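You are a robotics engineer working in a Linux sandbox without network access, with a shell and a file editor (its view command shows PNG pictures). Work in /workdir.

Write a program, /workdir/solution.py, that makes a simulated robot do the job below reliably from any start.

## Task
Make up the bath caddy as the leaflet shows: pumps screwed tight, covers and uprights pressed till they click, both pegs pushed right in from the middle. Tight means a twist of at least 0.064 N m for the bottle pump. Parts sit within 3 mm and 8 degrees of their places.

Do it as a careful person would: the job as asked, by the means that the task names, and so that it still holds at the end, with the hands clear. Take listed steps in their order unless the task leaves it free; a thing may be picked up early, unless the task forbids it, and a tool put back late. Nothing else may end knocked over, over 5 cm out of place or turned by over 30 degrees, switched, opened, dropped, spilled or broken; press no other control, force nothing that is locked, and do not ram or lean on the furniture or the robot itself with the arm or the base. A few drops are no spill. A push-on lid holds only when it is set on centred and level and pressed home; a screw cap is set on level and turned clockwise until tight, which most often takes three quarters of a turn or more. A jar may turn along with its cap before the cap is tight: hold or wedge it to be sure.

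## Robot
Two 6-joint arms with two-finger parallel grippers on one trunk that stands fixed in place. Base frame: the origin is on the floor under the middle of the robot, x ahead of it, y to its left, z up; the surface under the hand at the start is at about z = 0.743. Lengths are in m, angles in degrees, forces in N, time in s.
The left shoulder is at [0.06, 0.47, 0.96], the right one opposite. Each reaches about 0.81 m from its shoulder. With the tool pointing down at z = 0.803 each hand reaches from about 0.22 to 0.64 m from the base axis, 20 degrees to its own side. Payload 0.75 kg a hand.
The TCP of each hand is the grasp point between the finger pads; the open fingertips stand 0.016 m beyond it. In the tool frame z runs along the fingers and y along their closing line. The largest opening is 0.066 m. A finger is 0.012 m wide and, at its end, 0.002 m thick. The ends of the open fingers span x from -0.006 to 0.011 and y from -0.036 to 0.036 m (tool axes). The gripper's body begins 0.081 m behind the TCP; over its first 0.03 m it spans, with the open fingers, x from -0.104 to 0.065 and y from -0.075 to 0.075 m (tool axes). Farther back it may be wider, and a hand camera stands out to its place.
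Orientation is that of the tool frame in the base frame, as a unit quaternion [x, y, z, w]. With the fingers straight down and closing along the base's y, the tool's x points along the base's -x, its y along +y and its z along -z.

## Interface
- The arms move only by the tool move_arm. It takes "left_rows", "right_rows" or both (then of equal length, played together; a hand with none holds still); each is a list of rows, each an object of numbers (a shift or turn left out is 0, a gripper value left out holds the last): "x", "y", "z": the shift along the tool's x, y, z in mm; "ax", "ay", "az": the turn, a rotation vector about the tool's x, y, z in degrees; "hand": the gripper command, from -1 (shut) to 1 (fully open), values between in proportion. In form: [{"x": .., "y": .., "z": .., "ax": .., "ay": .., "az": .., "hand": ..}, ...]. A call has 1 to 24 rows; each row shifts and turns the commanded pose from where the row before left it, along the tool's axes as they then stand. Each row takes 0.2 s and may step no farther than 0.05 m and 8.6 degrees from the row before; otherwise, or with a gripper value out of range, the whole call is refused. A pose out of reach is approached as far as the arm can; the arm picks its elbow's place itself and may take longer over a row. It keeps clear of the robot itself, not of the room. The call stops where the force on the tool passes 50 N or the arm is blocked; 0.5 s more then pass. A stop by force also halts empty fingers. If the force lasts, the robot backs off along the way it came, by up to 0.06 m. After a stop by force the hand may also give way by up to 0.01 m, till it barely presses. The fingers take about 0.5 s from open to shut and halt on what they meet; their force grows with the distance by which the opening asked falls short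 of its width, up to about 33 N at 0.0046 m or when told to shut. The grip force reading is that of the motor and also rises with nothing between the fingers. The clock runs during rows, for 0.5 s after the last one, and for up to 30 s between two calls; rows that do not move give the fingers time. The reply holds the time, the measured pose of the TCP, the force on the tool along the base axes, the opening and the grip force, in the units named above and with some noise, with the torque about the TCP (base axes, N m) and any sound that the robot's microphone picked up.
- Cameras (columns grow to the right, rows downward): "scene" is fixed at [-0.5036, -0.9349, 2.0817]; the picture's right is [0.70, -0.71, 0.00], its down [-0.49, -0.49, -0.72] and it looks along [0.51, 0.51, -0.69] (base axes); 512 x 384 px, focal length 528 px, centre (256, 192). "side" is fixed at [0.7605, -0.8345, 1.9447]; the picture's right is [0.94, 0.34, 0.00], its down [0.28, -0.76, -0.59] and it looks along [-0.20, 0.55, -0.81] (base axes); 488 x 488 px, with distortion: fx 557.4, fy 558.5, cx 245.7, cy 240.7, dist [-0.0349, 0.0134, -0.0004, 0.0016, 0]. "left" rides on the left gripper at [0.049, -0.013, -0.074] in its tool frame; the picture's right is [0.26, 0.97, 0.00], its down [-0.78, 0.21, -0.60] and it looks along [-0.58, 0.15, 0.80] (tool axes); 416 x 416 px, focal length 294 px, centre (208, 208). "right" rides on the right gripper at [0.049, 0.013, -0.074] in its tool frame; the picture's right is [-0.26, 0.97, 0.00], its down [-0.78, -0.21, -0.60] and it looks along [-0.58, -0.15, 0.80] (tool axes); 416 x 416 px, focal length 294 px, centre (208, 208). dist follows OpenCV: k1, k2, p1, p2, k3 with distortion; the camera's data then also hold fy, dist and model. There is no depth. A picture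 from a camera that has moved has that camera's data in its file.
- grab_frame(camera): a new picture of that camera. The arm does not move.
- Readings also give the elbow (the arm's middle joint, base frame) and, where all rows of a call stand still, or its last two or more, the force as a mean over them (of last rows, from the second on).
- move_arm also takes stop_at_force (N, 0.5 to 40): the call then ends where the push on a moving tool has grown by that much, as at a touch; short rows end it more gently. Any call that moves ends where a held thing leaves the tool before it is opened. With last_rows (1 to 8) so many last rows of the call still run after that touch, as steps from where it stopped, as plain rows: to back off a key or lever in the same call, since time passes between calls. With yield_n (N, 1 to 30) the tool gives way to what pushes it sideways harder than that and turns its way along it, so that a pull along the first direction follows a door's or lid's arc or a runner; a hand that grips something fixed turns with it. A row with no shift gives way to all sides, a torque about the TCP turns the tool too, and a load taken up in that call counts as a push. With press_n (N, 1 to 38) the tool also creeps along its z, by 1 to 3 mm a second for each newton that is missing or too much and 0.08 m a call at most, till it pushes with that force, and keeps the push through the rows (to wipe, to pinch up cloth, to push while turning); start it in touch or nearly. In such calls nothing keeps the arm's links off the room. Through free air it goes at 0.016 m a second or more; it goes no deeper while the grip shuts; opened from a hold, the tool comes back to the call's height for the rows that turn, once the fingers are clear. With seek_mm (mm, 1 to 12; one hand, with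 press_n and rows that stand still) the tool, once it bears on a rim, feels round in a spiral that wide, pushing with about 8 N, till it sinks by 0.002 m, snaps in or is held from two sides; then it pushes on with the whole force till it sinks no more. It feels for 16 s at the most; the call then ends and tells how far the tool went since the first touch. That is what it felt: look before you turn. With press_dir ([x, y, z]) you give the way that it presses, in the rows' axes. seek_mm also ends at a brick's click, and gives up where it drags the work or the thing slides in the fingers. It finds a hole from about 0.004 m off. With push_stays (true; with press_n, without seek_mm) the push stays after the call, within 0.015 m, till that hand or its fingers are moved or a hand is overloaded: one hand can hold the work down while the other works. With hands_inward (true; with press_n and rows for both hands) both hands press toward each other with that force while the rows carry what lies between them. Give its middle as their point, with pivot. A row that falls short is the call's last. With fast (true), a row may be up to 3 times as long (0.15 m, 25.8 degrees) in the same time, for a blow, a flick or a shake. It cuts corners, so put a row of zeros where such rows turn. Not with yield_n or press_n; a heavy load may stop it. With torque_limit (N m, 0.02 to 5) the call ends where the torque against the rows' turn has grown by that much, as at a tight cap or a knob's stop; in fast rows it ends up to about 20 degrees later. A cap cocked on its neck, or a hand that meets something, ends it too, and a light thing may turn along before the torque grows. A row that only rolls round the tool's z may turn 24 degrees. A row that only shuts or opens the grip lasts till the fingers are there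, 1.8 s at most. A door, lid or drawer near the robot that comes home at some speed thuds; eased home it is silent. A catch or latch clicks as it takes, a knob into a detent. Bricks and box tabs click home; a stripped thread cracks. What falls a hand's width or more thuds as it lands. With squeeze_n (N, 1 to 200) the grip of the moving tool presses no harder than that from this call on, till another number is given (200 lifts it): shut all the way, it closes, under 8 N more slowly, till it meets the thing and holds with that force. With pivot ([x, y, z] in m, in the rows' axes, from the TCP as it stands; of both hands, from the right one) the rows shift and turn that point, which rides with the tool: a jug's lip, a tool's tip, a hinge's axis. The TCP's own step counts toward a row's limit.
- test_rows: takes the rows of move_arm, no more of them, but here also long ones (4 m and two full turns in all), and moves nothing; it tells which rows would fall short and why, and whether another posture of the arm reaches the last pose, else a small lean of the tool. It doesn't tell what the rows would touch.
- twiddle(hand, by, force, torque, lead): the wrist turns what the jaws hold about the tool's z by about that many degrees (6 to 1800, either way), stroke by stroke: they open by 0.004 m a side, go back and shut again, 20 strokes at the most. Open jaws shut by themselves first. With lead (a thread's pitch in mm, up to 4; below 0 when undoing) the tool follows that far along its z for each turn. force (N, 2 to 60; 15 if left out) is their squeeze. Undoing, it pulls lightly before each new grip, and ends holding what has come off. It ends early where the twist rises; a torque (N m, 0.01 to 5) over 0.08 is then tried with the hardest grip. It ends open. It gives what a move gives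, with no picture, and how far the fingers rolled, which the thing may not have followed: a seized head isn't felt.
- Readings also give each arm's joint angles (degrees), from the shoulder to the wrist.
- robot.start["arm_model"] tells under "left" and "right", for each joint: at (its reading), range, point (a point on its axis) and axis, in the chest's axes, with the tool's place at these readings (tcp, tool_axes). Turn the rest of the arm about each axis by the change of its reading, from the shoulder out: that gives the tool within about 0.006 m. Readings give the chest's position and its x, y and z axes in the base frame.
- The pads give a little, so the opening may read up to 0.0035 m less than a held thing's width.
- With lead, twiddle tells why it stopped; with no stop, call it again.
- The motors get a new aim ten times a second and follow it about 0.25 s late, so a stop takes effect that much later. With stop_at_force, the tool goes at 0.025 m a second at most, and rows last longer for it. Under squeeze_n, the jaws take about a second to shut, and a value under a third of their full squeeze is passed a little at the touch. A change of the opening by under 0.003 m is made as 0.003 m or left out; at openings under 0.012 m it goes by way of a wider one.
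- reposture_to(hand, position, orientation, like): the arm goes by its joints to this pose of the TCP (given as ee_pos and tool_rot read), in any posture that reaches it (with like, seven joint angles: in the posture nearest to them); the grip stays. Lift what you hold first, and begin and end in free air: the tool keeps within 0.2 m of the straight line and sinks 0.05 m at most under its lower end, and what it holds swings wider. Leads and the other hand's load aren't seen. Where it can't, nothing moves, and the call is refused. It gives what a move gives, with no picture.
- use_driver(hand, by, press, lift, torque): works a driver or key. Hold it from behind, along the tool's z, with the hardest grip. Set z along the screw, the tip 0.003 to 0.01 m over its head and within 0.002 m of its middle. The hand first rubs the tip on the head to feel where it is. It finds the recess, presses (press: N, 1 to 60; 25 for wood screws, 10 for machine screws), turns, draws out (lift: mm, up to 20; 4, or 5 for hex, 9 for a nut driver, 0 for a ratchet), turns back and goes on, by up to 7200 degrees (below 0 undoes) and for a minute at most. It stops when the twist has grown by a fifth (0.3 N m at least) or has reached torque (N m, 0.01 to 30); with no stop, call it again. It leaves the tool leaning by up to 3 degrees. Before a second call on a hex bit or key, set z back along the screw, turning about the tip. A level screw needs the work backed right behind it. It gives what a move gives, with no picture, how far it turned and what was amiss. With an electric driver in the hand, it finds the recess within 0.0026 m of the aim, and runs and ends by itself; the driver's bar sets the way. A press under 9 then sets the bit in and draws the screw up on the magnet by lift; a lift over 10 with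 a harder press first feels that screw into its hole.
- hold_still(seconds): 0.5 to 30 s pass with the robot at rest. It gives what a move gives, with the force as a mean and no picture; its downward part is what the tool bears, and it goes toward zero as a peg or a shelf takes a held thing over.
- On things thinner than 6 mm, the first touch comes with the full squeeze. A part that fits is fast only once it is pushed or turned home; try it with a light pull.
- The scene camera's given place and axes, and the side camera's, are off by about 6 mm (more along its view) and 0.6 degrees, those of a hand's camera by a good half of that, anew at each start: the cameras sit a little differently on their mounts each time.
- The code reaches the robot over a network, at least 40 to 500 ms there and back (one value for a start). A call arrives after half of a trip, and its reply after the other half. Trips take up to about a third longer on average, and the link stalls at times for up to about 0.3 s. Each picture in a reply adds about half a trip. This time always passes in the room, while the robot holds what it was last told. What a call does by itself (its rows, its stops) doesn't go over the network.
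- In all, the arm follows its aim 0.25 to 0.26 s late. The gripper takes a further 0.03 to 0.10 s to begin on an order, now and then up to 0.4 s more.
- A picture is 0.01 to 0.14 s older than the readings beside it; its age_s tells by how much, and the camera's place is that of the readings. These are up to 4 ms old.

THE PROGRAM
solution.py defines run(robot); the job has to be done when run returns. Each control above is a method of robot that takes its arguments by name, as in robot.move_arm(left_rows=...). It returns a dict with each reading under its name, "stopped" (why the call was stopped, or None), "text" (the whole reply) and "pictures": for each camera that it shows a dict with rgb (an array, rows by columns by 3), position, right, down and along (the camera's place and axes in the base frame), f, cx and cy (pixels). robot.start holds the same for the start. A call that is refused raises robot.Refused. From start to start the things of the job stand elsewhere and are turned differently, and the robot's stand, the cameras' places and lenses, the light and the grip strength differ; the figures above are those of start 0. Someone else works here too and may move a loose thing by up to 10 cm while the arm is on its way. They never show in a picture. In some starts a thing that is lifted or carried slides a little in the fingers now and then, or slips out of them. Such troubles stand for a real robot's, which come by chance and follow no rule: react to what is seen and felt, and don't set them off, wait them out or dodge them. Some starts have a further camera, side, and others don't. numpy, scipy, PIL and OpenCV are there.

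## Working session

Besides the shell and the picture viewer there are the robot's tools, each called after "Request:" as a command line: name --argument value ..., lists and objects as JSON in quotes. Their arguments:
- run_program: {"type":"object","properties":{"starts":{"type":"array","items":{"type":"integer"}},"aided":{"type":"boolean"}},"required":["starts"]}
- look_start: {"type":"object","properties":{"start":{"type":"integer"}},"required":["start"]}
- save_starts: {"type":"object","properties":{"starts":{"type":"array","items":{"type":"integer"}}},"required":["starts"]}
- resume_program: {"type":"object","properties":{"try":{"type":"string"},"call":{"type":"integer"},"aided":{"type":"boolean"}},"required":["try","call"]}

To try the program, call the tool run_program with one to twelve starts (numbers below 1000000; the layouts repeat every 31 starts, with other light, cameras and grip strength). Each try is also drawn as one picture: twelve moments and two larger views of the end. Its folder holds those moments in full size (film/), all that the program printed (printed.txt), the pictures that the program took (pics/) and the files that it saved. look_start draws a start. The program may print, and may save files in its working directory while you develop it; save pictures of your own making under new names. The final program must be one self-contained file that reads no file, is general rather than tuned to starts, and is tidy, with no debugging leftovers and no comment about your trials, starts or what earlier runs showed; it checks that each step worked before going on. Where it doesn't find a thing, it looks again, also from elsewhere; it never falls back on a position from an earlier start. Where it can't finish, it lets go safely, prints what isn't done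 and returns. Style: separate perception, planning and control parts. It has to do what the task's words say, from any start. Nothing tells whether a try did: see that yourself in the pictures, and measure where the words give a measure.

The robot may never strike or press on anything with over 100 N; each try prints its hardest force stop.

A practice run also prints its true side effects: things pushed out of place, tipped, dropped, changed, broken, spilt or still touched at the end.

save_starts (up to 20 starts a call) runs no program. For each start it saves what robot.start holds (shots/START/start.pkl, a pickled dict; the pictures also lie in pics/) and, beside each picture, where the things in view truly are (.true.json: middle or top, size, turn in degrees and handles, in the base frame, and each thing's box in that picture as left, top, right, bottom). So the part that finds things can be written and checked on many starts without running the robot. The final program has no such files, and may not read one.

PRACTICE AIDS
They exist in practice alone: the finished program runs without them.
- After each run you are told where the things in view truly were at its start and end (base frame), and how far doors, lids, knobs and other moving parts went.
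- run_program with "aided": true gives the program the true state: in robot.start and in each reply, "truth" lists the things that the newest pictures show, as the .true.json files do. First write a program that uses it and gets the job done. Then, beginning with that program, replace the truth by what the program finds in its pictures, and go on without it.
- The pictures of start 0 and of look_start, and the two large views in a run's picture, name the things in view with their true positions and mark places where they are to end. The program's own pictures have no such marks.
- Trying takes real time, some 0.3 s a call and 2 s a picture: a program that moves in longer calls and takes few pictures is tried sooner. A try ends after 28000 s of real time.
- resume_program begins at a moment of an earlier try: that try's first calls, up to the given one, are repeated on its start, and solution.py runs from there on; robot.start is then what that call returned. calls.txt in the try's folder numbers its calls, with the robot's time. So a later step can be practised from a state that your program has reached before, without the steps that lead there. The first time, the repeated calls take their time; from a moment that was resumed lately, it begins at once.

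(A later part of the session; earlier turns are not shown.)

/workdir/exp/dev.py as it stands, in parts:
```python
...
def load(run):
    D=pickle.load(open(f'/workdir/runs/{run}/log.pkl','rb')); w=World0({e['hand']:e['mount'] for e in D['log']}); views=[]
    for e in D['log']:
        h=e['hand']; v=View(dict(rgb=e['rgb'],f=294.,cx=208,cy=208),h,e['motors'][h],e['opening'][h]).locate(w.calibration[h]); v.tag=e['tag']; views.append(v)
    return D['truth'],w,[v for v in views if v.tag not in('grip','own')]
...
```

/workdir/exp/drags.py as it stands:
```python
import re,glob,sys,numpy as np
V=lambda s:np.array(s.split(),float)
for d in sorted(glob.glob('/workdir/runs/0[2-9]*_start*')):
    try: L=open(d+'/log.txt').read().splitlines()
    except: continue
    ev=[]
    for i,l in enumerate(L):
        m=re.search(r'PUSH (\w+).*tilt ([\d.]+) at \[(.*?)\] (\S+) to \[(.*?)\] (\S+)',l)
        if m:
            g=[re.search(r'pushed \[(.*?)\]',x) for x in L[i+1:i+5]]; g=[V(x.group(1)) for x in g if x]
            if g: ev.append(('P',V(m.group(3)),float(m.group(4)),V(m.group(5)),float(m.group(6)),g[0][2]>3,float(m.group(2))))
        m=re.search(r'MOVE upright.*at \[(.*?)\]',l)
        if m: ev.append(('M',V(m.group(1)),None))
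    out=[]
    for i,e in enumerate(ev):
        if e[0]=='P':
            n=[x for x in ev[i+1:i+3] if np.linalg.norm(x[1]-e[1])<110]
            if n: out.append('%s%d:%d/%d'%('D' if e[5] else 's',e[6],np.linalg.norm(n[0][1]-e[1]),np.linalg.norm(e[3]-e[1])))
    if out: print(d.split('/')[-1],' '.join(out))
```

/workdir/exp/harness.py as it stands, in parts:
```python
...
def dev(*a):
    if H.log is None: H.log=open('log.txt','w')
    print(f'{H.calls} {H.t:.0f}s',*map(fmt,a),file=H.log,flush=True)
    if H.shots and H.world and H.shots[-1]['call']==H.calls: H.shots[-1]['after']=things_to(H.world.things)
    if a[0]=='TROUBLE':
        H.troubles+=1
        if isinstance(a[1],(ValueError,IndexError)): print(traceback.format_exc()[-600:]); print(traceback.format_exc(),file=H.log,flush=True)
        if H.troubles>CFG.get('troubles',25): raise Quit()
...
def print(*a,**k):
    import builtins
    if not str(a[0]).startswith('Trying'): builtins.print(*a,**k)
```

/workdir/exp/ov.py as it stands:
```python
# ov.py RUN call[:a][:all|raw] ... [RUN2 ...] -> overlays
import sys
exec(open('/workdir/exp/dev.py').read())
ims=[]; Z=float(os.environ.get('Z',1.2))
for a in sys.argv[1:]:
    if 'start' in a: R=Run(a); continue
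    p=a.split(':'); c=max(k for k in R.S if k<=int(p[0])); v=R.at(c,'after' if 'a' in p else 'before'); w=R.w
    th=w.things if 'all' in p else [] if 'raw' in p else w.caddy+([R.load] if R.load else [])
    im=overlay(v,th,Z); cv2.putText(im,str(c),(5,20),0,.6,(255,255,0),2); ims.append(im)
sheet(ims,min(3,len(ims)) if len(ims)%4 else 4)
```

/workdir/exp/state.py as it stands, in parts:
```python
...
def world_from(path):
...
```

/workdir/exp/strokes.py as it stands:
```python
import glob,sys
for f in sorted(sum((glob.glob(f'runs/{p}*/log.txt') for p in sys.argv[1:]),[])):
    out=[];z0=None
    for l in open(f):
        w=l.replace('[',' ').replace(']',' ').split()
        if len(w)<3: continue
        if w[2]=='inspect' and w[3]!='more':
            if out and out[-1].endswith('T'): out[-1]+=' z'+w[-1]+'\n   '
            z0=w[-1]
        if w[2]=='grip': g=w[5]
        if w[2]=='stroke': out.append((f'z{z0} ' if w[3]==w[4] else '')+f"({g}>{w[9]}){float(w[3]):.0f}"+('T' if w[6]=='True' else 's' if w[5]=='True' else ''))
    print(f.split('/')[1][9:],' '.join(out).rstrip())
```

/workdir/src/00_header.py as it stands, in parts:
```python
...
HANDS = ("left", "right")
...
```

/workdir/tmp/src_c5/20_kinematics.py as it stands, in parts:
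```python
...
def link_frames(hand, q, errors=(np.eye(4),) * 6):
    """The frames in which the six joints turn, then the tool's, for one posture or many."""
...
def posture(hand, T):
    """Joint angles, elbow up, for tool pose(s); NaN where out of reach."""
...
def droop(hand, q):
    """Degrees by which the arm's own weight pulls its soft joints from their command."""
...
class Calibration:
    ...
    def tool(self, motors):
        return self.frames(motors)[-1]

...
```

Request:
run_program --starts '[95,35,38,52,45,161]'

```text
start 95: the program ran to its end; ended at 2374 s after 1099 calls; force stops 0; side effects: none; picture: runs/046_start95/film.png
truly, at the start (base frame, m): caddy base middle [0.463, -0.024, 0.755], turned -89.0 degrees; blue refill bottle middle [0.439, 0.35, 0.787], turned -12.0 degrees; pink refill bottle middle [0.61, 0.007, 0.787], turned 49.0 degrees; green refill bottle middle [0.658, 0.463, 0.787], turned 75.0 degrees; yellow refill bottle middle [0.676, 0.24, 0.787], turned 98.0 degrees; orange wrapped soap middle [0.483, -0.27, 0.772], turned -130.0 degrees; black wrapped soap middle [0.306, -0.013, 0.772], turned 28.0 degrees; wooden bath token middle [0.572, -0.388, 0.78], turned -91.0 degrees; caddy handle middle [0.295, -0.201, 0.747], turned 90.0 degrees; locking peg middle [0.393, -0.381, 0.749], turned -135.0 degrees; locking peg middle [0.511, -0.484, 0.749], turned -46.0 degrees; bottle pump middle [0.543, 0.301, 0.754], turned 176.0 degrees; clear pump cover middle [0.348, 0.08, 0.761], turned -92.0 degrees; bottle pump middle [0.462, 0.296, 0.797], turned 160.0 degrees; clear pump cover middle [0.374, 0.23, 0.761], turned -117.0 degrees; bottle pump middle [0.488, 0.229, 0.798], turned -91.0 degrees
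truly, at the end (base frame, m): caddy base middle [0.419, -0.02, 0.755], turned -89.0 degrees; blue refill bottle middle [0.457, 0.046, 0.793], turned -89.0 degrees; pink refill bottle middle [0.46, -0.083, 0.793], turned 91.0 degrees; green refill bottle middle [0.377, 0.045, 0.793], turned 1.0 degrees; yellow refill bottle middle [0.381, -0.086, 0.793], turned 1.0 degrees; orange wrapped soap middle [0.46, -0.018, 0.778], turned 91.0 degrees; black wrapped soap middle [0.379, -0.02, 0.778], turned 91.0 degrees; wooden bath token middle [0.42, -0.02, 0.783], turned 91.0 degrees; caddy handle middle [0.42, -0.02, 0.907], turned -89.0 degrees; locking peg middle [0.421, -0.128, 0.923], turned -90.0 degrees; locking peg middle [0.417, 0.089, 0.923], turned 92.0 degrees; bottle pump middle [0.381, -0.086, 0.814], turned 172.0 degrees; clear pump cover middle [0.381, -0.086, 0.845], turned 114.0 degrees; bottle pump middle [0.457, 0.046, 0.814], turned 13.0 degrees; clear pump cover middle [0.457, 0.046, 0.845], turned 112.0 degrees; bottle pump middle [0.46, -0.083, 0.814], turned 30.0 degrees
done 20 of 20; troubles 2 cpu 175

start 35: the program ran to its end; ended at 2929 s after 1153 calls; force stops 0; side effects: none; picture: runs/046_start35/film.png
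truly, at the start (base frame, m): caddy base middle [0.522, -0.032, 0.75], turned -96.0 degrees; blue refill bottle middle [0.337, 0.388, 0.781], turned -159.0 degrees; pink refill bottle middle [0.357, -0.012, 0.781], turned -26.0 degrees; green refill bottle middle [0.583, 0.168, 0.781], turned -66.0 degrees; yellow refill bottle middle [0.657, 0.331, 0.781], turned 33.0 degrees; orange wrapped soap middle [0.391, -0.09, 0.767], turned 71.0 degrees; black wrapped soap middle [0.741, -0.429, 0.767], turned -121.0 degrees; wooden bath token middle [0.579, -0.395, 0.775], turned -90.0 degrees; caddy handle middle [0.323, -0.276, 0.742], turned -103.0 degrees; locking peg middle [0.486, -0.326, 0.745], turned -27.0 degrees; locking peg middle [0.438, -0.42, 0.745], turned 59.0 degrees; bottle pump middle [0.519, 0.368, 0.75], turned -10.0 degrees; clear pump cover middle [0.315, 0.114, 0.756], turned -106.0 degrees; bottle pump middle [0.48, 0.286, 0.793], turned -90.0 degrees; clear pump cover middle [0.296, 0.216, 0.756], turned -103.0 degrees; bottle pump middle [0.48, 0.219, 0.793], turned -90.0 degrees
truly, at the end (base frame, m): caddy base middle [0.411, -0.047, 0.75], turned -61.0 degrees; blue refill bottle middle [0.414, 0.027, 0.787], turned 119.0 degrees; pink refill bottle middle [0.475, -0.084, 0.787], turned 29.0 degrees; green refill bottle middle [0.345, -0.01, 0.787], turned -61.0 degrees; yellow refill bottle middle [0.407, -0.122, 0.787], turned 29.0 degrees; orange wrapped soap middle [0.445, -0.029, 0.773], turned -61.0 degrees; black wrapped soap middle [0.376, -0.066, 0.773], turned -61.0 degrees; wooden bath token middle [0.411, -0.047, 0.778], turned 119.0 degrees; caddy handle middle [0.411, -0.047, 0.9], turned 119.0 degrees; locking peg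 middle [0.36, 0.045, 0.915], turned 119.0 degrees; locking peg middle [0.463, -0.14, 0.915], turned -61.0 degrees; bottle pump middle [0.407, -0.122, 0.809], turned -7.0 degrees; clear pump cover middle [0.414, 0.027, 0.839], turned 88.0 degrees; bottle pump middle [0.345, -0.01, 0.809], turned -56.0 degrees; clear pump cover middle [0.475, -0.084, 0.839], turned -50.0 degrees; bottle pump middle [0.475, -0.084, 0.809], turned -41.0 degrees
done 20 of 20; troubles 2 cpu 199

start 38: the program ran to its end; ended at 2699 s after 1191 calls; force stops 1, the hardest at 50 N; side effects: none; picture: runs/046_start38/film.png
truly, at the start (base frame, m): caddy base middle [0.452, 0.004, 0.754], turned -85.0 degrees; blue refill bottle middle [0.585, 0.382, 0.785], turned 136.0 degrees; pink refill bottle middle [0.644, 0.248, 0.785], turned -27.0 degrees; green refill bottle middle [0.597, 0.101, 0.785], turned -130.0 degrees; yellow refill bottle middle [0.784, 0.461, 0.785], turned -99.0 degrees; orange wrapped soap middle [0.435, -0.19, 0.771], turned 63.0 degrees; black wrapped soap middle [0.294, -0.043, 0.771], turned -154.0 degrees; wooden bath token middle [0.569, -0.338, 0.779], turned -92.0 degrees; caddy handle middle [0.312, -0.325, 0.746], turned 65.0 degrees; locking peg middle [0.44, -0.334, 0.749], turned 175.0 degrees; locking peg middle [0.512, -0.251, 0.749], turned -105.0 degrees; bottle pump middle [0.55, 0.492, 0.76], turned 48.0 degrees; clear pump cover middle [0.317, 0.143, 0.76], turned -129.0 degrees; bottle pump middle [0.492, 0.345, 0.797], turned -92.0 degrees; clear pump cover middle [0.367, 0.26, 0.766], turned -117.0 degrees; bottle pump middle [0.468, 0.265, 0.797], turned -119.0 degrees
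truly, at the end (base frame, m): caddy base middle [0.418, -0.014, 0.754], turned -86.0 degrees; blue refill bottle middle [0.454, 0.052, 0.792], turned -86.0 degrees; pink refill bottle middle [0.461, -0.076, 0.792], turned -86.0 degrees; green refill bottle middle [0.376, 0.047, 0.792], turned -176.0 degrees; yellow refill bottle middle [0.383, -0.081, 0.792], turned -86.0 degrees; orange wrapped soap middle [0.458, -0.011, 0.777], turned -86.0 degrees; black wrapped soap middle [0.38, -0.017, 0.777], turned -86.0 degrees; wooden bath token middle [0.419, -0.014, 0.782], turned -86.0 degrees; caddy handle middle [0.419, -0.014, 0.904], turned -86.0 degrees; locking peg middle [0.412, 0.092, 0.919], turned 94.0 degrees; locking peg middle [0.426, -0.121, 0.919], turned -86.0 degrees; bottle pump middle [0.454, 0.052, 0.813], turned 40.0 degrees; clear pump cover middle [0.383, -0.081, 0.843], turned 165.0 degrees; bottle pump middle [0.376, 0.047, 0.813], turned -67.0 degrees; clear pump cover middle [0.454, 0.052, 0.843], turned 22.0 degrees; bottle pump middle [0.383, -0.081, 0.813], turned -29.0 degrees
done 20 of 20; troubles 3 cpu 267

start 52: the program ran to its end; ended at 2269 s after 1085 calls; force stops 0; side effects: none; picture: runs/046_start52/film.png
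truly, at the start (base frame, m): caddy base middle [0.515, 0.06, 0.75], turned 7.0 degrees; blue refill bottle middle [0.582, 0.604, 0.778], turned 83.0 degrees; pink refill bottle middle [0.753, 0.381, 0.778], turned 157.0 degrees; green refill bottle middle [0.656, 0.204, 0.778], turned 43.0 degrees; yellow refill bottle middle [0.725, 0.277, 0.778], turned -144.0 degrees; orange wrapped soap middle [0.351, -0.044, 0.765], turned -35.0 degrees; black wrapped soap middle [0.668, -0.143, 0.765], turned 66.0 degrees; wooden bath token middle [0.612, -0.288, 0.773], turned -87.0 degrees; caddy handle middle [0.404, -0.232, 0.743], turned 135.0 degrees; locking peg middle [0.584, -0.401, 0.745], turned 119.0 degrees; locking peg middle [0.557, -0.316, 0.745], turned -149.0 degrees; bottle pump middle [0.423, 0.398, 0.749], turned 154.0 degrees; clear pump cover middle [0.323, 0.176, 0.755], turned 99.0 degrees; bottle pump middle [0.474, 0.377, 0.788], turned -87.0 degrees; clear pump cover middle [0.333, 0.291, 0.755], turned -57.0 degrees; bottle pump middle [0.44, 0.28, 0.753], turned -70.0 degrees
truly, at the end (base frame, m): caddy base middle [0.392, -0.01, 0.75], turned -92.0 degrees; blue refill bottle middle [0.428, 0.046, 0.784], turned 178.0 degrees; pink refill bottle middle [0.426, -0.068, 0.784], turned 88.0 degrees; green refill bottle middle [0.358, 0.049, 0.784], turned -2.0 degrees; yellow refill bottle middle [0.355, -0.067, 0.784], turned 178.0 degrees; orange wrapped soap middle [0.428, -0.01, 0.771], turned 88.0 degrees; black wrapped soap middle [0.356, -0.009, 0.771], turned 88.0 degrees; wooden bath token middle [0.391, -0.009, 0.775], turned -92.0 degrees; caddy handle middle [0.392, -0.009, 0.885], turned 88.0 degrees; locking peg middle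 [0.395, 0.086, 0.899], turned 88.0 degrees; locking peg middle [0.387, -0.106, 0.899], turned -91.0 degrees; bottle pump middle [0.355, -0.067, 0.803], turned 50.0 degrees; clear pump cover middle [0.428, 0.046, 0.83], turned 76.0 degrees; bottle pump middle [0.428, 0.046, 0.803], turned -5.0 degrees; clear pump cover middle [0.426, -0.068, 0.83], turned 178.0 degrees; bottle pump middle [0.358, 0.049, 0.803], turned -40.0 degrees
done 20 of 20; troubles 1 cpu 174

start 45: the program ran to its end; ended at 2470 s after 1180 calls; force stops 0; side effects: none; picture: runs/046_start45/film.png
truly, at the start (base frame, m): caddy base middle [0.474, 0.051, 0.753], turned -88.0 degrees; blue refill bottle middle [0.681, 0.456, 0.784], turned -22.0 degrees; pink refill bottle middle [0.558, 0.307, 0.784], turned 7.0 degrees; green refill bottle middle [0.297, 0.522, 0.784], turned 2.0 degrees; yellow refill bottle middle [0.65, 0.091, 0.784], turned -160.0 degrees; orange wrapped soap middle [0.674, -0.373, 0.769], turned -25.0 degrees; black wrapped soap middle [0.487, -0.142, 0.769], turned 96.0 degrees; wooden bath token middle [0.588, -0.3, 0.778], turned -88.0 degrees; caddy handle middle [0.346, -0.281, 0.745], turned 64.0 degrees; locking peg middle [0.481, -0.424, 0.748], turned -135.0 degrees; locking peg middle [0.463, -0.229, 0.748], turned -69.0 degrees; bottle pump middle [0.481, 0.529, 0.752], turned -133.0 degrees; clear pump cover middle [0.378, 0.25, 0.758], turned 163.0 degrees; bottle pump middle [0.462, 0.374, 0.795], turned -88.0 degrees; clear pump cover middle [0.299, 0.25, 0.758], turned -77.0 degrees; bottle pump middle [0.487, 0.309, 0.795], turned -57.0 degrees
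truly, at the end (base frame, m): caddy base middle [0.387, 0.004, 0.753], turned -98.0 degrees; blue refill bottle middle [0.434, 0.06, 0.79], turned -98.0 degrees; pink refill bottle middle [0.418, -0.064, 0.79], turned 172.0 degrees; green refill bottle middle [0.358, 0.071, 0.79], turned 82.0 degrees; yellow refill bottle middle [0.341, -0.053, 0.79], turned 172.0 degrees; orange wrapped soap middle [0.426, -0.002, 0.775], turned -98.0 degrees; black wrapped soap middle [0.349, 0.009, 0.775], turned 82.0 degrees; wooden bath token middle [0.387, 0.003, 0.781], turned -98.0 degrees; caddy handle middle [0.388, 0.004, 0.901], turned -98.0 degrees; locking peg middle [0.373, -0.101, 0.915], turned -98.0 degrees; locking peg middle [0.402, 0.107, 0.915], turned 83.0 degrees; bottle pump middle [0.434, 0.06, 0.811], turned 168.0 degrees; clear pump cover middle [0.434, 0.06, 0.84], turned 39.0 degrees; bottle pump middle [0.418, -0.064, 0.811], turned -103.0 degrees; clear pump cover middle [0.418, -0.064, 0.84], turned 169.0 degrees; bottle pump middle [0.358, 0.071, 0.811], turned 173.0 degrees
done 20 of 20; troubles 3 cpu 231

start 161: the program ran to its end; ended at 2886 s after 1260 calls; force stops 0; side effects: none; picture: runs/046_start161/film.png
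truly, at the start (base frame, m): caddy base middle [0.579, -0.076, 0.762], turned -88.0 degrees; blue refill bottle middle [0.458, -0.069, 0.79], turned 87.0 degrees; pink refill bottle middle [0.446, 0.4, 0.79], turned -167.0 degrees; green refill bottle middle [0.759, 0.206, 0.79], turned -59.0 degrees; yellow refill bottle middle [0.631, 0.286, 0.79], turned 113.0 degrees; orange wrapped soap middle [0.41, -0.198, 0.777], turned -28.0 degrees; black wrapped soap middle [0.724, -0.12, 0.777], turned 171.0 degrees; wooden bath token middle [0.69, -0.412, 0.785], turned -87.0 degrees; caddy handle middle [0.48, -0.395, 0.755], turned -108.0 degrees; locking peg middle [0.58, -0.496, 0.757], turned -107.0 degrees; locking peg middle [0.607, -0.31, 0.757], turned -15.0 degrees; bottle pump middle [0.634, 0.4, 0.767], turned -58.0 degrees; clear pump cover middle [0.461, 0.087, 0.767], turned -62.0 degrees; bottle pump middle [0.518, 0.284, 0.761], turned 172.0 degrees; clear pump cover middle [0.431, 0.181, 0.767], turned 10.0 degrees; bottle pump middle [0.543, 0.211, 0.801], turned -24.0 degrees
truly, at the end (base frame, m): caddy base middle [0.399, 0.002, 0.762], turned -88.0 degrees; blue refill bottle middle [0.433, 0.06, 0.796], turned -178.0 degrees; pink refill bottle middle [0.436, -0.056, 0.796], turned -88.0 degrees; green refill bottle middle [0.361, 0.058, 0.796], turned -178.0 degrees; yellow refill bottle middle [0.365, -0.058, 0.796], turned 1.0 degrees; orange wrapped soap middle [0.434, 0.003, 0.783], turned 92.0 degrees; black wrapped soap middle [0.364, 0.0, 0.783], turned -88.0 degrees; wooden bath token middle [0.399, 0.002, 0.787], turned -88.0 degrees; caddy handle middle [0.399, 0.002, 0.898], turned 92.0 degrees; locking peg middle [0.402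, -0.095, 0.912], turned -88.0 degrees; locking peg middle [0.396, 0.098, 0.912], turned 92.0 degrees; bottle pump middle [0.433, 0.06, 0.815], turned -73.0 degrees; clear pump cover middle [0.365, -0.058, 0.842], turned -161.0 degrees; bottle pump middle [0.361, 0.058, 0.815], turned 113.0 degrees; clear pump cover middle [0.433, 0.06, 0.842], turned 66.0 degrees; bottle pump middle [0.436, -0.056, 0.815], turned 155.0 degrees
done 20 of 20; troubles 2 cpu 195
```

```bash
cd /workdir; for s in 95 35 38 52 45 161; do echo == $s; tools/brief 046_start$s 40 | grep -v "=====" | cut -c1-190; echo "clicks $(grep -c 'heard:.*\(click\|snap\)' runs/046_start$s/log.txt) thuds $(grep -c 'thud' runs/046_start$s/log.txt)"; done; python exp/drags.py | grep 046; python exp/strokes.py 046 | cut -c1-200 | head -30
```

```text
== 95
620 1372s MOVE pump left 12 via cost 2.42 7.74 at [541.2 303.3 752.5] tilt 13.2 q [-15 54 62 -5 76 76]
623 1382s TROUBLE things have moved at the pump
831 1822s MOVE cover left 10 final cost 1.53 3.32 at [573.2 198 759] tilt 21.1 q [-20 55 61 -23 58 124]
834 1830s TROUBLE things have moved at the cover
clicks 6 thuds 0
== 35
777 2011s MOVE cover left 9 final cost 0.33 2.45 at [293.7 217.3 753.5] tilt 30.0 q [-57 40 98 16 70 22]
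780 2020s TROUBLE things have moved at the cover
973 2499s MOVE upright right 138 final cost 2.99 7.32 at [642.7 -424.4 741.8] tilt 0.00 q [7 67 36 0 77 -76]
977 2509s TROUBLE things have moved at the upright
clicks 6 thuds 0
== 38
113 208s MOVE base left 7 via cost 0.21 0.35 at [448.5 1.1 752.2] tilt 15.0 q [-47 58 54 -11 57 -136]
184 448s    >> stopped in row 11 (right hand): the force on the tool passed its limit at 50 N (the readings are from after the sto
185 449s TROUBLE the right arm was stopped (stopped in row 11 (right hand): the force on the tool passed its limit at 50 N (the re
545 1232s MOVE pump left 6 final cost 1.45 2.17 at [401.6 540.7 751.8] tilt 46.0 q [38 37 115 -51 60 150]
547 1238s TROUBLE things have moved at the pump
955 2201s MOVE upright right 64 via cost 2.62 12.4 at [550.3 -63.4 745.9] tilt 30.0 q [29 59 58 33 51 103]
959 2212s TROUBLE the fingers have met something at the upright
clicks 6 thuds 0
== 52
927 1948s MOVE upright right 141 via cost 1.50 8.95 at [650.5 -414.1 743.4] tilt 15.0 q [2 64 44 15 67 106]
931 1960s TROUBLE things have moved at the upright
clicks 6 thuds 0
== 45
623 1333s MOVE cover left 10 final cost 1.23 3.01 at [380.6 254.8 756.6] tilt 15.0 q [-37 23 126 17 18 -35]
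634 1359s    >> stopped in row 6 (left hand): the held thing left the tool
636 1361s TROUBLE the cover has slipped out of the fingers
859 1798s MOVE upright left 133 final cost 1.56 3.53 at [587.8 106.6 745] tilt 30.0 q [-26 57 62 -32 44 67]
863 1809s TROUBLE things have moved at the upright
905 1916s MOVE upright left 131 final cost 2.34 3.76 at [584 108 745] tilt 45.0 q [-23 54 76 -65 36 99]
909 1927s TROUBLE things have moved at the upright
clicks 6 thuds 0
== 161
214 471s MOVE black soap right 136 final cost 10.1 14.2 at [721.5 -118.6 775.3] tilt 48.4 q [32 65 44 -24 25 -131]
225 491s TROUBLE the black soap is askew in the fingers
404 864s MOVE pump left 14 via cost 0.36 5.69 at [631 401.5 765.1] tilt 0.92 q [-8 59 49 -1 71 -96]
414 885s TROUBLE the hand does not get there
clicks 6 thuds 0
046_start161 D28:64/80
046_start38 D17:71/79 s13:16/12 D31:0/36 D31:48/36
046_start45 D48:2/160 D46:6/159 s32:59/55
161 z6.5 (-0.6>-3.4)318 (-0>-2.8)318 (-0>-1.4)189s (0.3>0.3)6T z0.1
    z6.3 (-0.1>-3.1)318 (0.8>-1.8)317 (-0.8>-1.7)195s (-0.2>-0.2)1T z-0.2
    z5.7 (-0.4>-2.2)318 (0.9>-1.4)318 (-0.8>-2.6)195s (0.8>0.6)1T z-0.1
    z6 (-0.5>-3.4)318 (-0.5>-3.1)318 (0.2>-1.6)191s (-1.2>-1.2)9T z0.4
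35 z6.4 (-0.7>-3.6)318 (-0.9>-3.9)318 (-0.1>-2.1)216s (-0.1>-0.2)1T z-0
    z6.3 (0.7>-2.3)318 (1.5>-2.2)319 (-0.1>-1.4)218s (-1.4>-1.5)3T z-0.1
    z7 (0.4>-2.2)318 (0.5>-1.9)318 (1.1>-1.1)217s (0.3>-0)2T z0.2
    z6.6 (-0>-2.9)318 (0.2>-3.1)319 (-0.4>-2.6)216s (-1.5>-1.8)1T z0.2
38 z6.4 (1.1>-1.6)318 (1.6>-1.2)318 (1.9>0.2)193s (-0.9>-1)1T z-0.1
    z6.6 (0.3>-2.6)318 (-1.4>-3.7)318 (-0.8>-2.3)194s (-2.2>-2.2)1T z-0.5
    z6.1 (-0.2>-3.1)318 (0.1>-3)318 (0.3>-1.2)194s (-1>-1.1)2T z-0.4
    z6.5 (0.2>-2.1)318 (1>-1.7)318 (-0.8>-2)188s (-0.3>-0.5)6T z-0.2
45 z4.7 (-0.5>-4.2)318 (-1.5>-4.3)276s (2.5>2.3)2T z0.3
    z4.3 (-0.2>-3.2)319 (-0.6>-4.3)271s (0.2>-0.1)1T z0.1
    z4.3 (1>-2.1)318 (0.5>-2.3)277s (-1.3>-1.5)2T z-0.2
    z5.7 (-1.1>-4.1)318 (-0.9>-3.9)275s (-0.7>-0.9)1T z0.6
52 z5.7 (-0.6>-3.2)318 (-0.4>-2.9)318 (-0.3>-0.7)184s (-0.6>-0.9)11T z0.2
    z6.8 (1>-1.8)318 (1.2>-2)319 (1.2>-0.5)188s (-0.4>-0.2)4T z-0.2
    z6.5 (0.1>-2.5)319 (0.7>-2.3)318 (0.1>-1.3)188s (0.2>-0.2)8T z0.1
    z6.1 (0.1>-2.4)319 (-0.2>-2.9)318 (0.3>-1.7)195s (-1.6>-1.8)1T z0
95 z6.1 (0.5>-0.1)318 (-1.1>-4.4)300s (-0.5>-0.7)2T z0.3
    z5.5 (0.4>-3.1)319 (-1.2>-4.2)297s (0.8>0.8)2T z-0.3
    z5.7 (-0.5>-3.7)318 (-1.1>-4)298s (-0.9>-0.4)3T z0.3
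    z6.3 (-1.3>-4.3)318 (-0>-2.6)301s (0.9>0.5)1T z0.4
```

```bash
cd /workdir && tools/lg 046_start38 128 232 | cut -c1-330; sed -n 180,186p runs/046_start38/calls.txt; echo; tools/lg 046_start161 404 450 | cut -c1-170 | head -24; echo; tools/lg 046_start45 623 660 | cut -c1-170
```

```text
128 put [-2.7 -0.2 1.1 0.1 0.3 -0.3]
131 PUSH upright right cost 2.78 tilt 17.1 at [605.7 -132.7 745.9] 117.2 to [569.1 -61.6 745.9] 117.2
136 sight upright 0.93 [1.5 0.1]
137 pushed [1 1 7.1 0.3 -0.3 -0.1]
139 pushed [5.2 -3 7.8 0.2 -0.4 -0.5]
157 PUSH upright right cost 1.12 tilt 13.9 at [583.5 -65.1 745.9] 122.3 to [594.6 -59.6 745.9] 110.3
159 sight upright 0.79 [1.5 0]
160 pushed [-0.5 -1.2 -4.9 -0.5 0.4 0.2]
161 pushed [0.4 -2.3 0.9 -0.5 0.1 -0.2]
179 PUSH upright right cost 1.86 tilt 31.1 at [598.2 -57.9 745.9] 109.7 to [561.6 -59 745.9] 73.7
182 sight upright 0.76 [5.3 0.3]
183 pushed [2.4 4.2 21.5 0.7 -1.4 0.2]
184    >> stopped in row 11 (right hand): the force on the tool passed its limit at 50 N (the readings are from after th
185 TROUBLE the right arm was stopped (stopped in row 11 (right hand): the force on the tool passed its limit at 50 N (t
200 PUSH upright right cost 2.17 tilt 31.1 at [598.2 -57.7 745.9] 109.6 to [561.6 -58.8 745.9] 73.6
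203 sight upright 0.83 [5.8 0.1]
204 pushed [4.3 2.9 18.2 0.5 -1.2 0.4]
206 pushed [2.7 1 1.4 0.1 -0.7 0.2]
225 ===== token cpu 168 real 712
225 MOVE token right 2 final cost 0.20 0.34 at [560.5 -343.6 776.2] tilt 15.6 q [8 42 78 18 59 91]
227 sight token 0.74 [1 0.9]
231 down [-1 -0.3 -0.7 0.1 0.1 0.4] op 32.1 32.3
232 shut [0.1 -0.4 -0.4 0.1 -0.2 0.4] op 7.20 8.25
180 438.8 s move_arm
181 440.1 s move_arm
182 440.2 s grab_frame
183 445.1 s move_arm
184 447.9 s move_arm
185 448.8 s reposture_to
186 454.5 s move_arm

404 caddy 0.70 142 [-0.4 -0.9 0.4 0.1 0.1 -0.1]
404 inspect 0.88 [1.2 0.3] [-0.1 0.5 1.1]
404 ===== back left pump cpu 100 real 1115
404 MOVE pump left 14 via cost 0.36 5.69 at [631 401.5 765.1] tilt 0.92 q [-8 59 49 -1 71 -96]
406 sight pump 0.85 [0.5 0.4]
409 down [0.1 0.1 0.6 0 0 -0.1] op 48.5 48.3
410 shut [-1.2 0.4 -3.9 0.1 0.3 0.2] op 23.3 24.3
411 lift [-0.5 0.1 24.3 -0 0 0]
414 load 0.88 [0.1 0.3 0.3 0.1 0.7 -0.4] op 23.3
414 TROUBLE the hand does not get there
416 load 0.87 [-0 0 -0 0 0 -0] op 23.3
417 put [1.1 -0.5 -0.4 -0.1 -0.1 -0]
436 MOVE pump left 37 final cost 2.32 5.61 at [632.1 447.8 760.2] tilt 23.3 q [-12 57 56 26 65 49]
438 sight pump 0.91 [0.6 0.1]
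441 down [-1.2 0.6 -1 -0.1 -0 0.3] op 33.0 33.3
442 shut [-0.4 1.2 -1.2 -0.1 -0.1 0.5] op 23.5 24.3
443 lift [-6.8 -2.4 23.4 -0.1 0.3 0.1]
446 load 0.93 [0.3 0.3 0.4 -0.1 0.5 0.3] op 23.5
448 load 0.85 [-0.5 0 0.8 -0 -0.6 0.1] op 23.5
448 unshown 0

623 caddy 0.59 212 [0.2 0.1 0.4 0.1 -0.1 -0.1]
623 host [0.9 0.5 -0]
623 inspect 0.84 [1.4 0.1] [0.3 -1.3 0.6]
623 ===== back left cover cpu 110 real 2311
623 MOVE cover left 10 final cost 1.23 3.01 at [380.6 254.8 756.6] tilt 15.0 q [-37 23 126 17 18 -35]
628 sight cover 0.91 [0.9 0.3]
631 down [-0.2 0.5 -0.5 0.2 0.2 0.2] op 62.4 62.8
632 shut [0.7 0.3 -0.7 0.1 -0.1 -0] op 38.6 38.8
633 lift [0.9 0.2 18 0.2 0 0.1]
634    >> stopped in row 6 (left hand): the held thing left the tool
636 TROUBLE the cover has slipped out of the fingers
651 MOVE cover left 8 final cost 1.89 3.00 at [374.7 260.4 756.5] tilt 30.0 q [-45 23 134 91 19 -129]
653 sight cover 0.90 [1.1 0]
657 down [0.6 -0.2 -0.4 0.2 0.1 0.1] op 63.0 62.8
658 shut [1.7 -1.3 0.1 -0 -0.2 -0.1] op 37.2 38.8
659 lift [-0.8 0.6 18 -0 0 -0.2]
```

```bash
cd /workdir && export OMP_NUM_THREADS=1; python exp/ov.py 046_start38 182:a:all 203:a:all 191:all 194:all 197:all 199:all 2>&1 | tail -3 && echo ok; grep grab runs/046_start38/calls.txt | awk '$1>160 && $1<226{printf "%s ",$1}'
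```

```text
ok
166 168 170 172 174 177 179 182 187 189 191 193 195 198 200 203 211 213 215 218 221 223 225 
```

```bash
cd /workdir && export OMP_NUM_THREADS=1; python exp/ov.py 046_start38 182:a:all 203:a:all 189:all 193:all 198:all 200:all 2>&1 | tail -3 && echo ok
```

```text
ok
```

View /workdir/tmp/m.png

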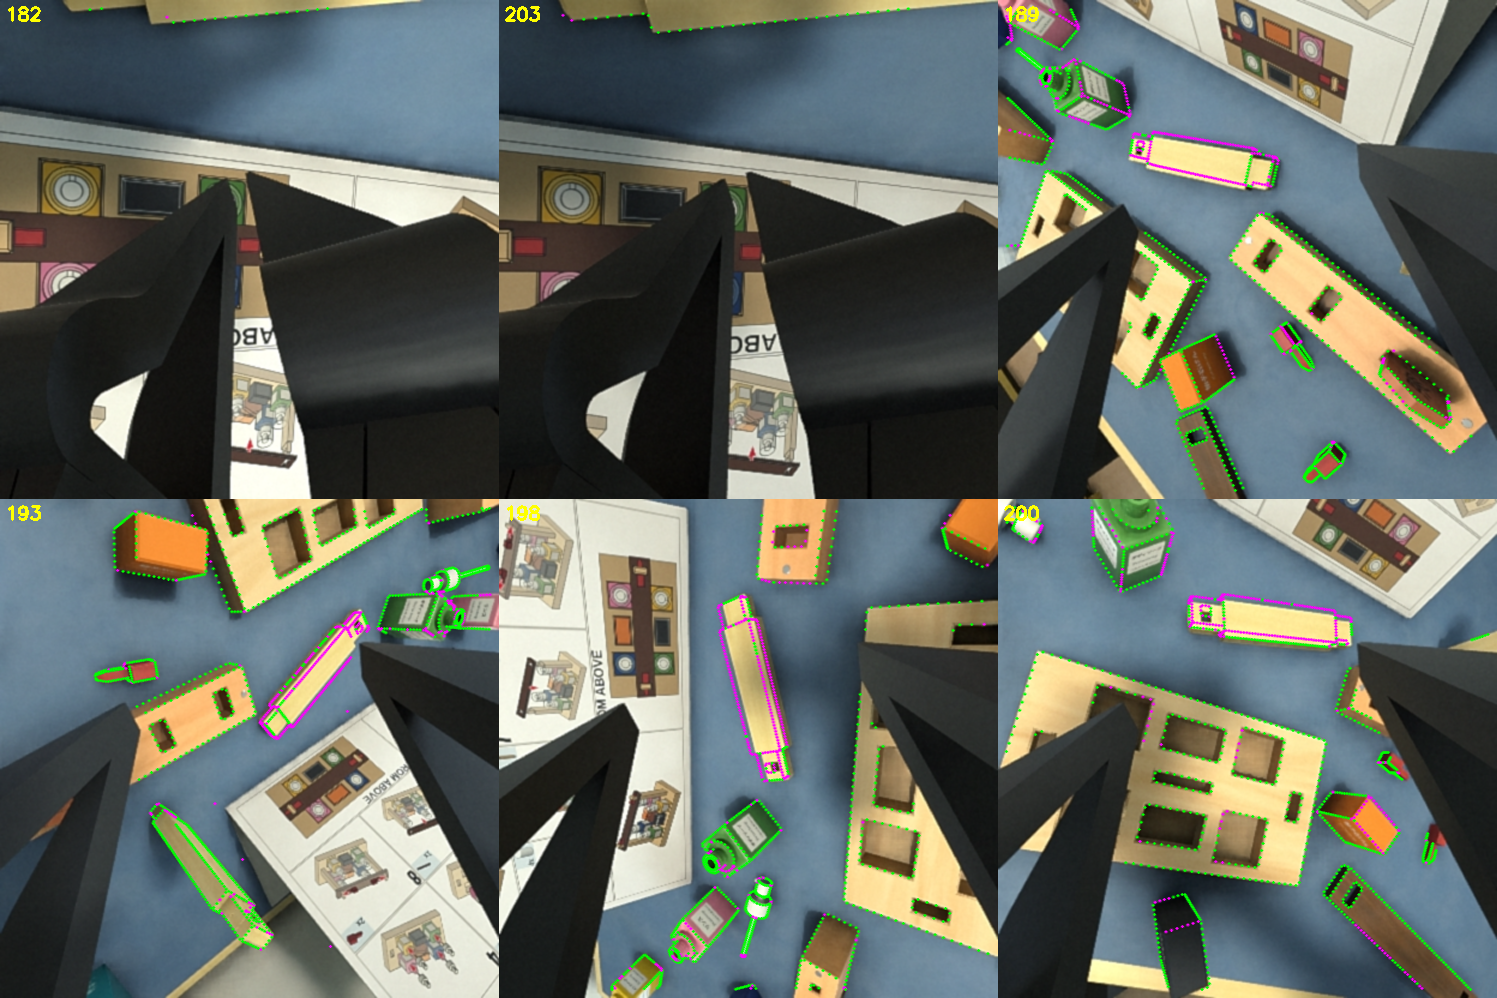

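```bash
cd /workdir && export OMP_NUM_THREADS=1; cat > tmp/t.py <<'E'
exec(open('/workdir/exp/dev.py').read())
C=pickle.load(open('runs/046_start38/ctl.pkl','rb'))
for e in C:
    if 178<=e['call']<=208: print(e['call'],e['who'][-3:],'aim',e['aims'][-1].round(1),'got',e['m'].round(1),'max q1 aim',e['aims'][:,1].max().round(1))
w=world_from('runs/046_start38/cp225.pkl'); c=w.calibration['right']
e=[e for e in C if e['call']==182][0]; q=e['m']; print(c.tool(q)[:3,3],posture('right',c.tool(q)).round(1), w.table); print(link_frames('right',posture('right',c.tool(q)))[2][:3,3])
E
python tmp/t.py; sed -n 1,75p src/20_kinematics.py
```

```text
179 ['approach', 'travel', 'follow'] aim [33.7 68.1 26.8 -2.1 52.   0.3] got [33.8 67.8 26.5 -2.3 52.9  0.6] max q1 aim 68.1
182 ['push', 'glide', 'follow'] aim [33.6 69.8 32.5 -2.3 41.6  0.6] got [33.9 68.2 33.6 -2.5 41.7  0.7] max q1 aim 69.8
185 ['tour', 'travel', 'follow'] aim [ 47.3  44.8  38.5 -11.1  50.7 153.7] got [ 47.   47.4  38.5 -10.9  50.8 153.2] max q1 aim 64.6
187 ['tour', 'travel', 'follow'] aim [ 11.7  35.2  59.5  38.2  58.6 137.8] got [ 11.5  36.   60.3  38.1  58.8 137.3] max q1 aim 41.9
189 ['tour', 'travel', 'follow'] aim [13.9 41.3 48.8 43.8 70.8 66.7] got [13.6 42.2 49.3 43.3 71.4 67.5] max q1 aim 41.3
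191 ['tour', 'travel', 'follow'] aim [11.4 14.6 87.7 34.9 72.4  2.3] got [11.7 16.4 88.  34.9 72.3  2.8] max q1 aim 38.0
193 ['tour', 'travel', 'follow'] aim [54.1 16.4 84.3 -6.5 61.6 15.9] got [53.9 16.9 84.6 -6.3 61.5 15.6] max q1 aim 16.4
195 ['tour', 'travel', 'follow'] aim [ 56.4  38.8  51.2 -38.6  83.  -46.2] got [ 56.3  38.9  53.3 -38.3  82.5 -45.3] max q1 aim 38.8
198 ['tour', 'travel', 'follow'] aim [  67.7   48.4   35.9  -44.6   77.5 -153.2] got [  67.3   49.2   36.7  -44.3   77.6 -152.5] max q1 aim 48.4
200 ['approach', 'travel', 'follow'] aim [33.4 68.  26.3 -1.9 51.9  0.6] got [33.6 67.8 27.4 -1.7 52.   0.2] max q1 aim 68.0
203 ['push', 'glide', 'follow'] aim [33.  68.6 34.8 -1.9 40.4 -0.8] got [33.3 68.2 34.1 -1.8 41.4 -0.7] max q1 aim 68.6
204 ['push', 'glide', 'follow'] aim [35.9 66.  33.9 -1.9 65.9 -0.4] got [35.6 66.9 34.4 -2.1 65.6 -0.5] max q1 aim 68.8
206 ['draw_in', 'push', 'relax'] aim [35.6 65.5 33.8 -2.1 65.6 -0.5] got [35.6 66.8 34.3 -2.  66.  -0.5] max q1 aim 65.5
207 ['rise', 'glide', 'follow'] aim [35.6 61.4 31.7 -2.  70.7 -0.6] got [35.6 63.9 32.2 -2.1 70.9 -0.5] max q1 aim 64.4
[ 0.65 -0.09  0.78] [32.5 68.9 32.5 -0.4 46.   0.4] 0.7377183243161111
[ 0.31 -0.31  1.01]
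# ======================================================================================================
# Arm model
# ======================================================================================================

UPPER_ARM = (0.05955, 0.3)
FOREARM = 0.3
WRIST_TO_TCP = 0.1997
JOINT_AXES = "zyyxyx"
LINKS = (shift(), shift(), shift(UPPER_ARM[0], 0, UPPER_ARM[1]) @ turn("y", -90), shift(FOREARM), shift(), shift(),
         shift(WRIST_TO_TCP) @ turn("y", 90))
JOINT_SIGNS = {"left": np.array([-1, 1, 1, -1, 1, -1]), "right": np.ones(6)}


def shoulder(hand):
    return np.array([0.06, 0.47 * SIDE[hand], 0.96])


def reach_to(points):
    """How far points lie, seen from above, from the nearer shoulder."""
    return np.hypot(points[..., 0] - shoulder("left")[0], np.abs(points[..., 1]) - shoulder("left")[1])


def nearer_hand(point):
    return "left" if point[1] > 0 else "right"


def link_frames(hand, q, errors=(np.eye(4),) * 6):
    """The frames in which the six joints turn, then the tool's, for one posture or many."""
    q = np.asarray(q, float)
    T, frames = shift(*shoulder(hand)), []
    for i, axis in enumerate(JOINT_AXES):
        frames.append(T @ (LINKS[i] @ errors[i]))
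        T = frames[-1] @ turn(axis, q[..., i])
    return frames + [T @ LINKS[6]]


def forward(hand, q):
    return link_frames(hand, q)[-1]


def joint_axes(hand, q):
    """A point on each joint's axis, the axes' directions, and the tool's pose."""
    frames = link_frames(hand, q)
    points = np.array([frame[:3, 3] for frame in frames[:6]])
    axes = np.array([frame[:3, "xyz".index(axis)] for frame, axis in zip(frames, JOINT_AXES)])
    return points, axes, frames[6]


def jacobian(hand, q):
    """The tool's shift (m) and turn (rad) in the base frame for a degree of each joint."""
    points, axes, tool = joint_axes(hand, q)
    return np.radians(np.vstack([np.cross(axes, tool[:3, 3] - points).T, axes.T]))


def pose_gap(A, B):
    """The shift and the turn, in the base frame, that take pose A to pose B."""
    return np.r_[B[:3, 3] - A[:3, 3], unscrew(B @ inverse(A))[3:]]


def joint_step(hand, q, A, B):
    """The small change of posture q that moves the tool from A to B."""
    return np.linalg.lstsq(jacobian(hand, q), pose_gap(A, B), rcond=1e-3)[0]


def posture(hand, T):
    """Joint angles, elbow up, for tool pose(s); NaN where out of reach."""
    upper = np.hypot(*UPPER_ARM)
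    crank = np.degrees(np.arctan2(*UPPER_ARM))
    wrist = T[..., :3, 3] - T[..., :3, 2] * WRIST_TO_TCP - shoulder(hand)
    span = np.linalg.norm(wrist, axis=-1)
    with np.errstate(invalid="ignore"):
        rise = np.arccos((upper ** 2 + span ** 2 - FOREARM ** 2) / (2 * upper * span))
        bend = np.arccos((upper ** 2 + FOREARM ** 2 - span ** 2) / (2 * upper * FOREARM))
    q0 = heading(wrist)
    q1 = np.degrees(np.arctan2(np.hypot(wrist[..., 0], wrist[..., 1]), wrist[..., 2]) - rise) - crank
```

```bash
cd /workdir && export OMP_NUM_THREADS=1; sed -n 76,185p src/20_kinematics.py; cat > tmp/t.py <<'E'
exec(open('/workdir/exp/dev.py').read())
s=pickle.load(open('shots/0/start.pkl','rb')); print([ (j['range']) for j in s['arm_model']['right']['joints']] if 'joints' in s['arm_model']['right'] else s['arm_model']['right'].keys())
for d in sorted(glob.glob('runs/04[0-9]_*')):
    try: C=pickle.load(open(d+'/ctl.pkl','rb'))
    except: continue
    o=[]
    for h in HANDS:
        E=[e for e in C if e['h']==h]
        if not E: continue
        want=np.array([(e['aims'][-1]+droop(h,e['m'])-e['bias'])[1] for e in E]); got=np.array([e['m'][1] for e in E]); i=want.argmax()
        if want[i]>68.5: o.append('%s want %.1f got %.1f max %.1f %s'%(h[0],want[i],got[i],got.max(),E[i]['who'][-3]))
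    if o: print(d[5:],o)
E
python tmp/t.py
```

```text
    q2 = 180 - np.degrees(bend) + crank
    M = turn("y", 90 - q1 - q2) @ turn("z", -q0) @ T @ turn("y", -90)
    q3 = np.degrees(np.arctan2(M[..., 1, 0], -M[..., 2, 0]))
    q4 = np.degrees(np.arccos(np.clip(M[..., 0, 0], -1, 1)))
    q5 = np.degrees(np.arctan2(M[..., 0, 1], M[..., 0, 2]))
    return np.stack([q0, q1, q2, q3, q4, q5], -1)


def joint_margin(q):
    """Degrees by which postures stay clear of the joint stops, a straight elbow and a straight wrist."""
    low = np.array([-150, -70, 25, -168, 16, -168])
    high = np.array([150, 67, 165, 168, 118, 168])
    return np.nan_to_num(np.minimum(q - low, high - q).min(-1), nan=-99.0)


def steps_between(hand, postures):
    """The shifts (mm) and turns (degrees), along the tool's own axes, from each posture to the next."""
    poses = forward(hand, postures)
    steps = inverse(poses[:-1]) @ poses[1:]
    return steps[:, :3, 3] / MM, Rotation.from_matrix(steps[:, :3, :3]).as_rotvec(degrees=True)


def measure_path(hand, postures, stride, twist):
    """A path's postures, close together, and how far along each is in steps of stride mm or twist degrees."""
    count = len(postures)
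    postures = respace(postures, np.arange(count), np.linspace(0, count - 1, (count - 1) * (60 // count + 2) + 1))
    shifts, turns = (np.linalg.norm(steps, axis=1) for steps in steps_between(hand, postures))
    swings = np.maximum(turns, 0.7 * np.abs(np.diff(postures, axis=0)).max(1))
    return postures, np.r_[0, np.cumsum(np.maximum(shifts / stride, swings / twist) + 1e-9)]


def droop(hand, q):
    """Degrees by which the arm's own weight pulls its soft joints from their command."""
    points, axes, tool = joint_axes(hand, q)
    fore = points[3] - points[2]
    links = ((0.8, (points[1] + points[2]) / 2), (0.32, points[2] + 0.35 * fore), (0.41, points[2] + 0.85 * fore),
             (0.12, points[3] + 0.05 * tool[:3, 2]), (0.45, points[3] + 0.11 * tool[:3, 2] - 0.02 * tool[:3, 0]))
    torque = np.zeros(6)
    for count, (mass, centre) in enumerate(links, 2):
        torque[:count] += np.sum(axes * np.cross(centre - points, -9.81 * mass * UP), 1)[:count]
    return torque * [0, 0.17, 0.15, 1.0, 0.6, 0]


def pose_from(position, axes):
    T = shift(*position)
    T[:3, :3] = axes.as_matrix()
    return T


def read_tool(hand, reply):
    return pose_from(reply[f"{hand}_ee_pos"], Rotation.from_quat(reply[f"{hand}_tool_rot"]))


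def read_camera(picture):
    axes = np.array([picture["right"], picture["down"], picture["along"]]).T
    return pose_from(picture["position"], Rotation.from_matrix(axes))


def read_joints(hand, reply):
    """The motors' angles, made finer than their rounded readings with the help of the tool's pose."""
    q = np.array(reply[f"{hand}_joint angles"], float)[[0, 1, 3, 4, 5, 6]] * JOINT_SIGNS[hand]
    miss = pose_gap(forward(hand, q), read_tool(hand, reply))
    weight = np.repeat([1 / 0.00007, 1 / 0.0008], 3)
    system = np.vstack([jacobian(hand, q) * weight[:, None], np.eye(6) / 0.04])
    return q + np.linalg.lstsq(system, np.r_[miss * weight, np.zeros(6)], rcond=None)[0]


class Calibration:
    """How an arm and its camera truly lie, given the motors' readings.

    The errors are a small screw before each joint and one at the camera, then each joint's flex under weight.
    """

    def __init__(self, hand, given_mount):
        self.hand, self.given_mount = hand, given_mount
        spread = np.tile([0.5 * MM] * 3 + [0.07] * 3, (7, 1))
        spread[0] = [2 * MM] * 3 + [0.2] * 3
        spread[6] = [3 * MM, 3 * MM, 6 * MM, 0.3, 0.3, 0.3]
        for i, (axis, offset) in enumerate(zip(JOINT_AXES, (1.2, 0.7, 0.7, 3, 3, 3))):
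            spread[i, 3 + "xyz".index(axis)] = offset
        spread[:, 3:] = np.radians(spread[:, 3:])
        self.spread = np.r_[spread.ravel(), np.full(6, 0.4)]
        self.errors = np.zeros(len(self.spread))
        self.correct(0.0)

    def correct(self, step):
        self.errors += step
        screws = [screw(x) for x in self.errors[:42].reshape(7, 6)]
        self.links, self.mount = screws[:6], self.given_mount @ screws[6]

    def frames(self, motors):
        return link_frames(self.hand, motors + self.errors[42:] * droop(self.hand, motors), self.links)

    def tool(self, motors):
        return self.frames(motors)[-1]

    def motors_for(self, q):
        """The motor angles that truly put the tool where the ideal arm has it in posture q."""
        motors = q.copy()
        for _ in range(3):
            motors += joint_step(self.hand, q, self.tool(motors), forward(self.hand, q))
        return motors

    def sensitivity(self, motors, points, pulls):
        """Change of measured edge positions with each error; pulls are their gradients in space."""
        frames = self.frames(motors)
        frames[-1] = frames[-1] @ self.mount
        columns = [np.c_[pulls @ F[:3, :3], np.cross(points - F[:3, 3], pulls) @ F[:3, :3]] for F in frames]
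        joints = np.stack([columns[i][:, 3 + "xyz".index(axis)] for i, axis in enumerate(JOINT_AXES)], 1)
        return -np.hstack(columns + [joints * np.radians(droop(self.hand, motors))])
dict_keys(['at', 'range', 'point', 'axis', 'slides', 'tcp', 'tool_axes'])
040_start48 ['l want 70.5 got 69.8 max 69.8 pick', 'r want 69.7 got 68.6 max 68.8 push']
040_start6 ['r want 69.0 got 68.0 max 68.0 push']
040_start8 ['r want 70.0 got 69.3 max 69.4 push']
042_start68 ['r want 69.5 got 68.7 max 68.7 pick']
043_start110 ['r want 71.7 got 70.0 max 70.2 approach']
043_start60 ['r want 69.5 got 69.1 max 69.1 pick']
043_start64 ['l want 68.6 got 67.6 max 67.7 lower_through']
043_start99 ['r want 71.3 got 69.8 max 70.1 approach']
044_start46 ['l want 68.8 got 68.2 max 68.2 pick', 'r want 69.9 got 68.7 max 68.7 approach']
044_start65 ['r want 68.6 got 67.6 max 67.6 pick']
044_start85 ['r want 69.5 got 68.7 max 68.8 push']
045_start141 ['r want 70.0 got 69.3 max 69.3 approach']
046_start161 ['r want 70.3 got 69.7 max 70.2 push']
046_start38 ['r want 71.2 got 68.2 max 68.2 push']
046_start45 ['l want 68.7 got 67.9 max 68.1 approach', 'r want 69.3 got 68.9 max 68.9 approach']
046_start52 ['r want 68.7 got 68.3 max 68.3 pick']
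```

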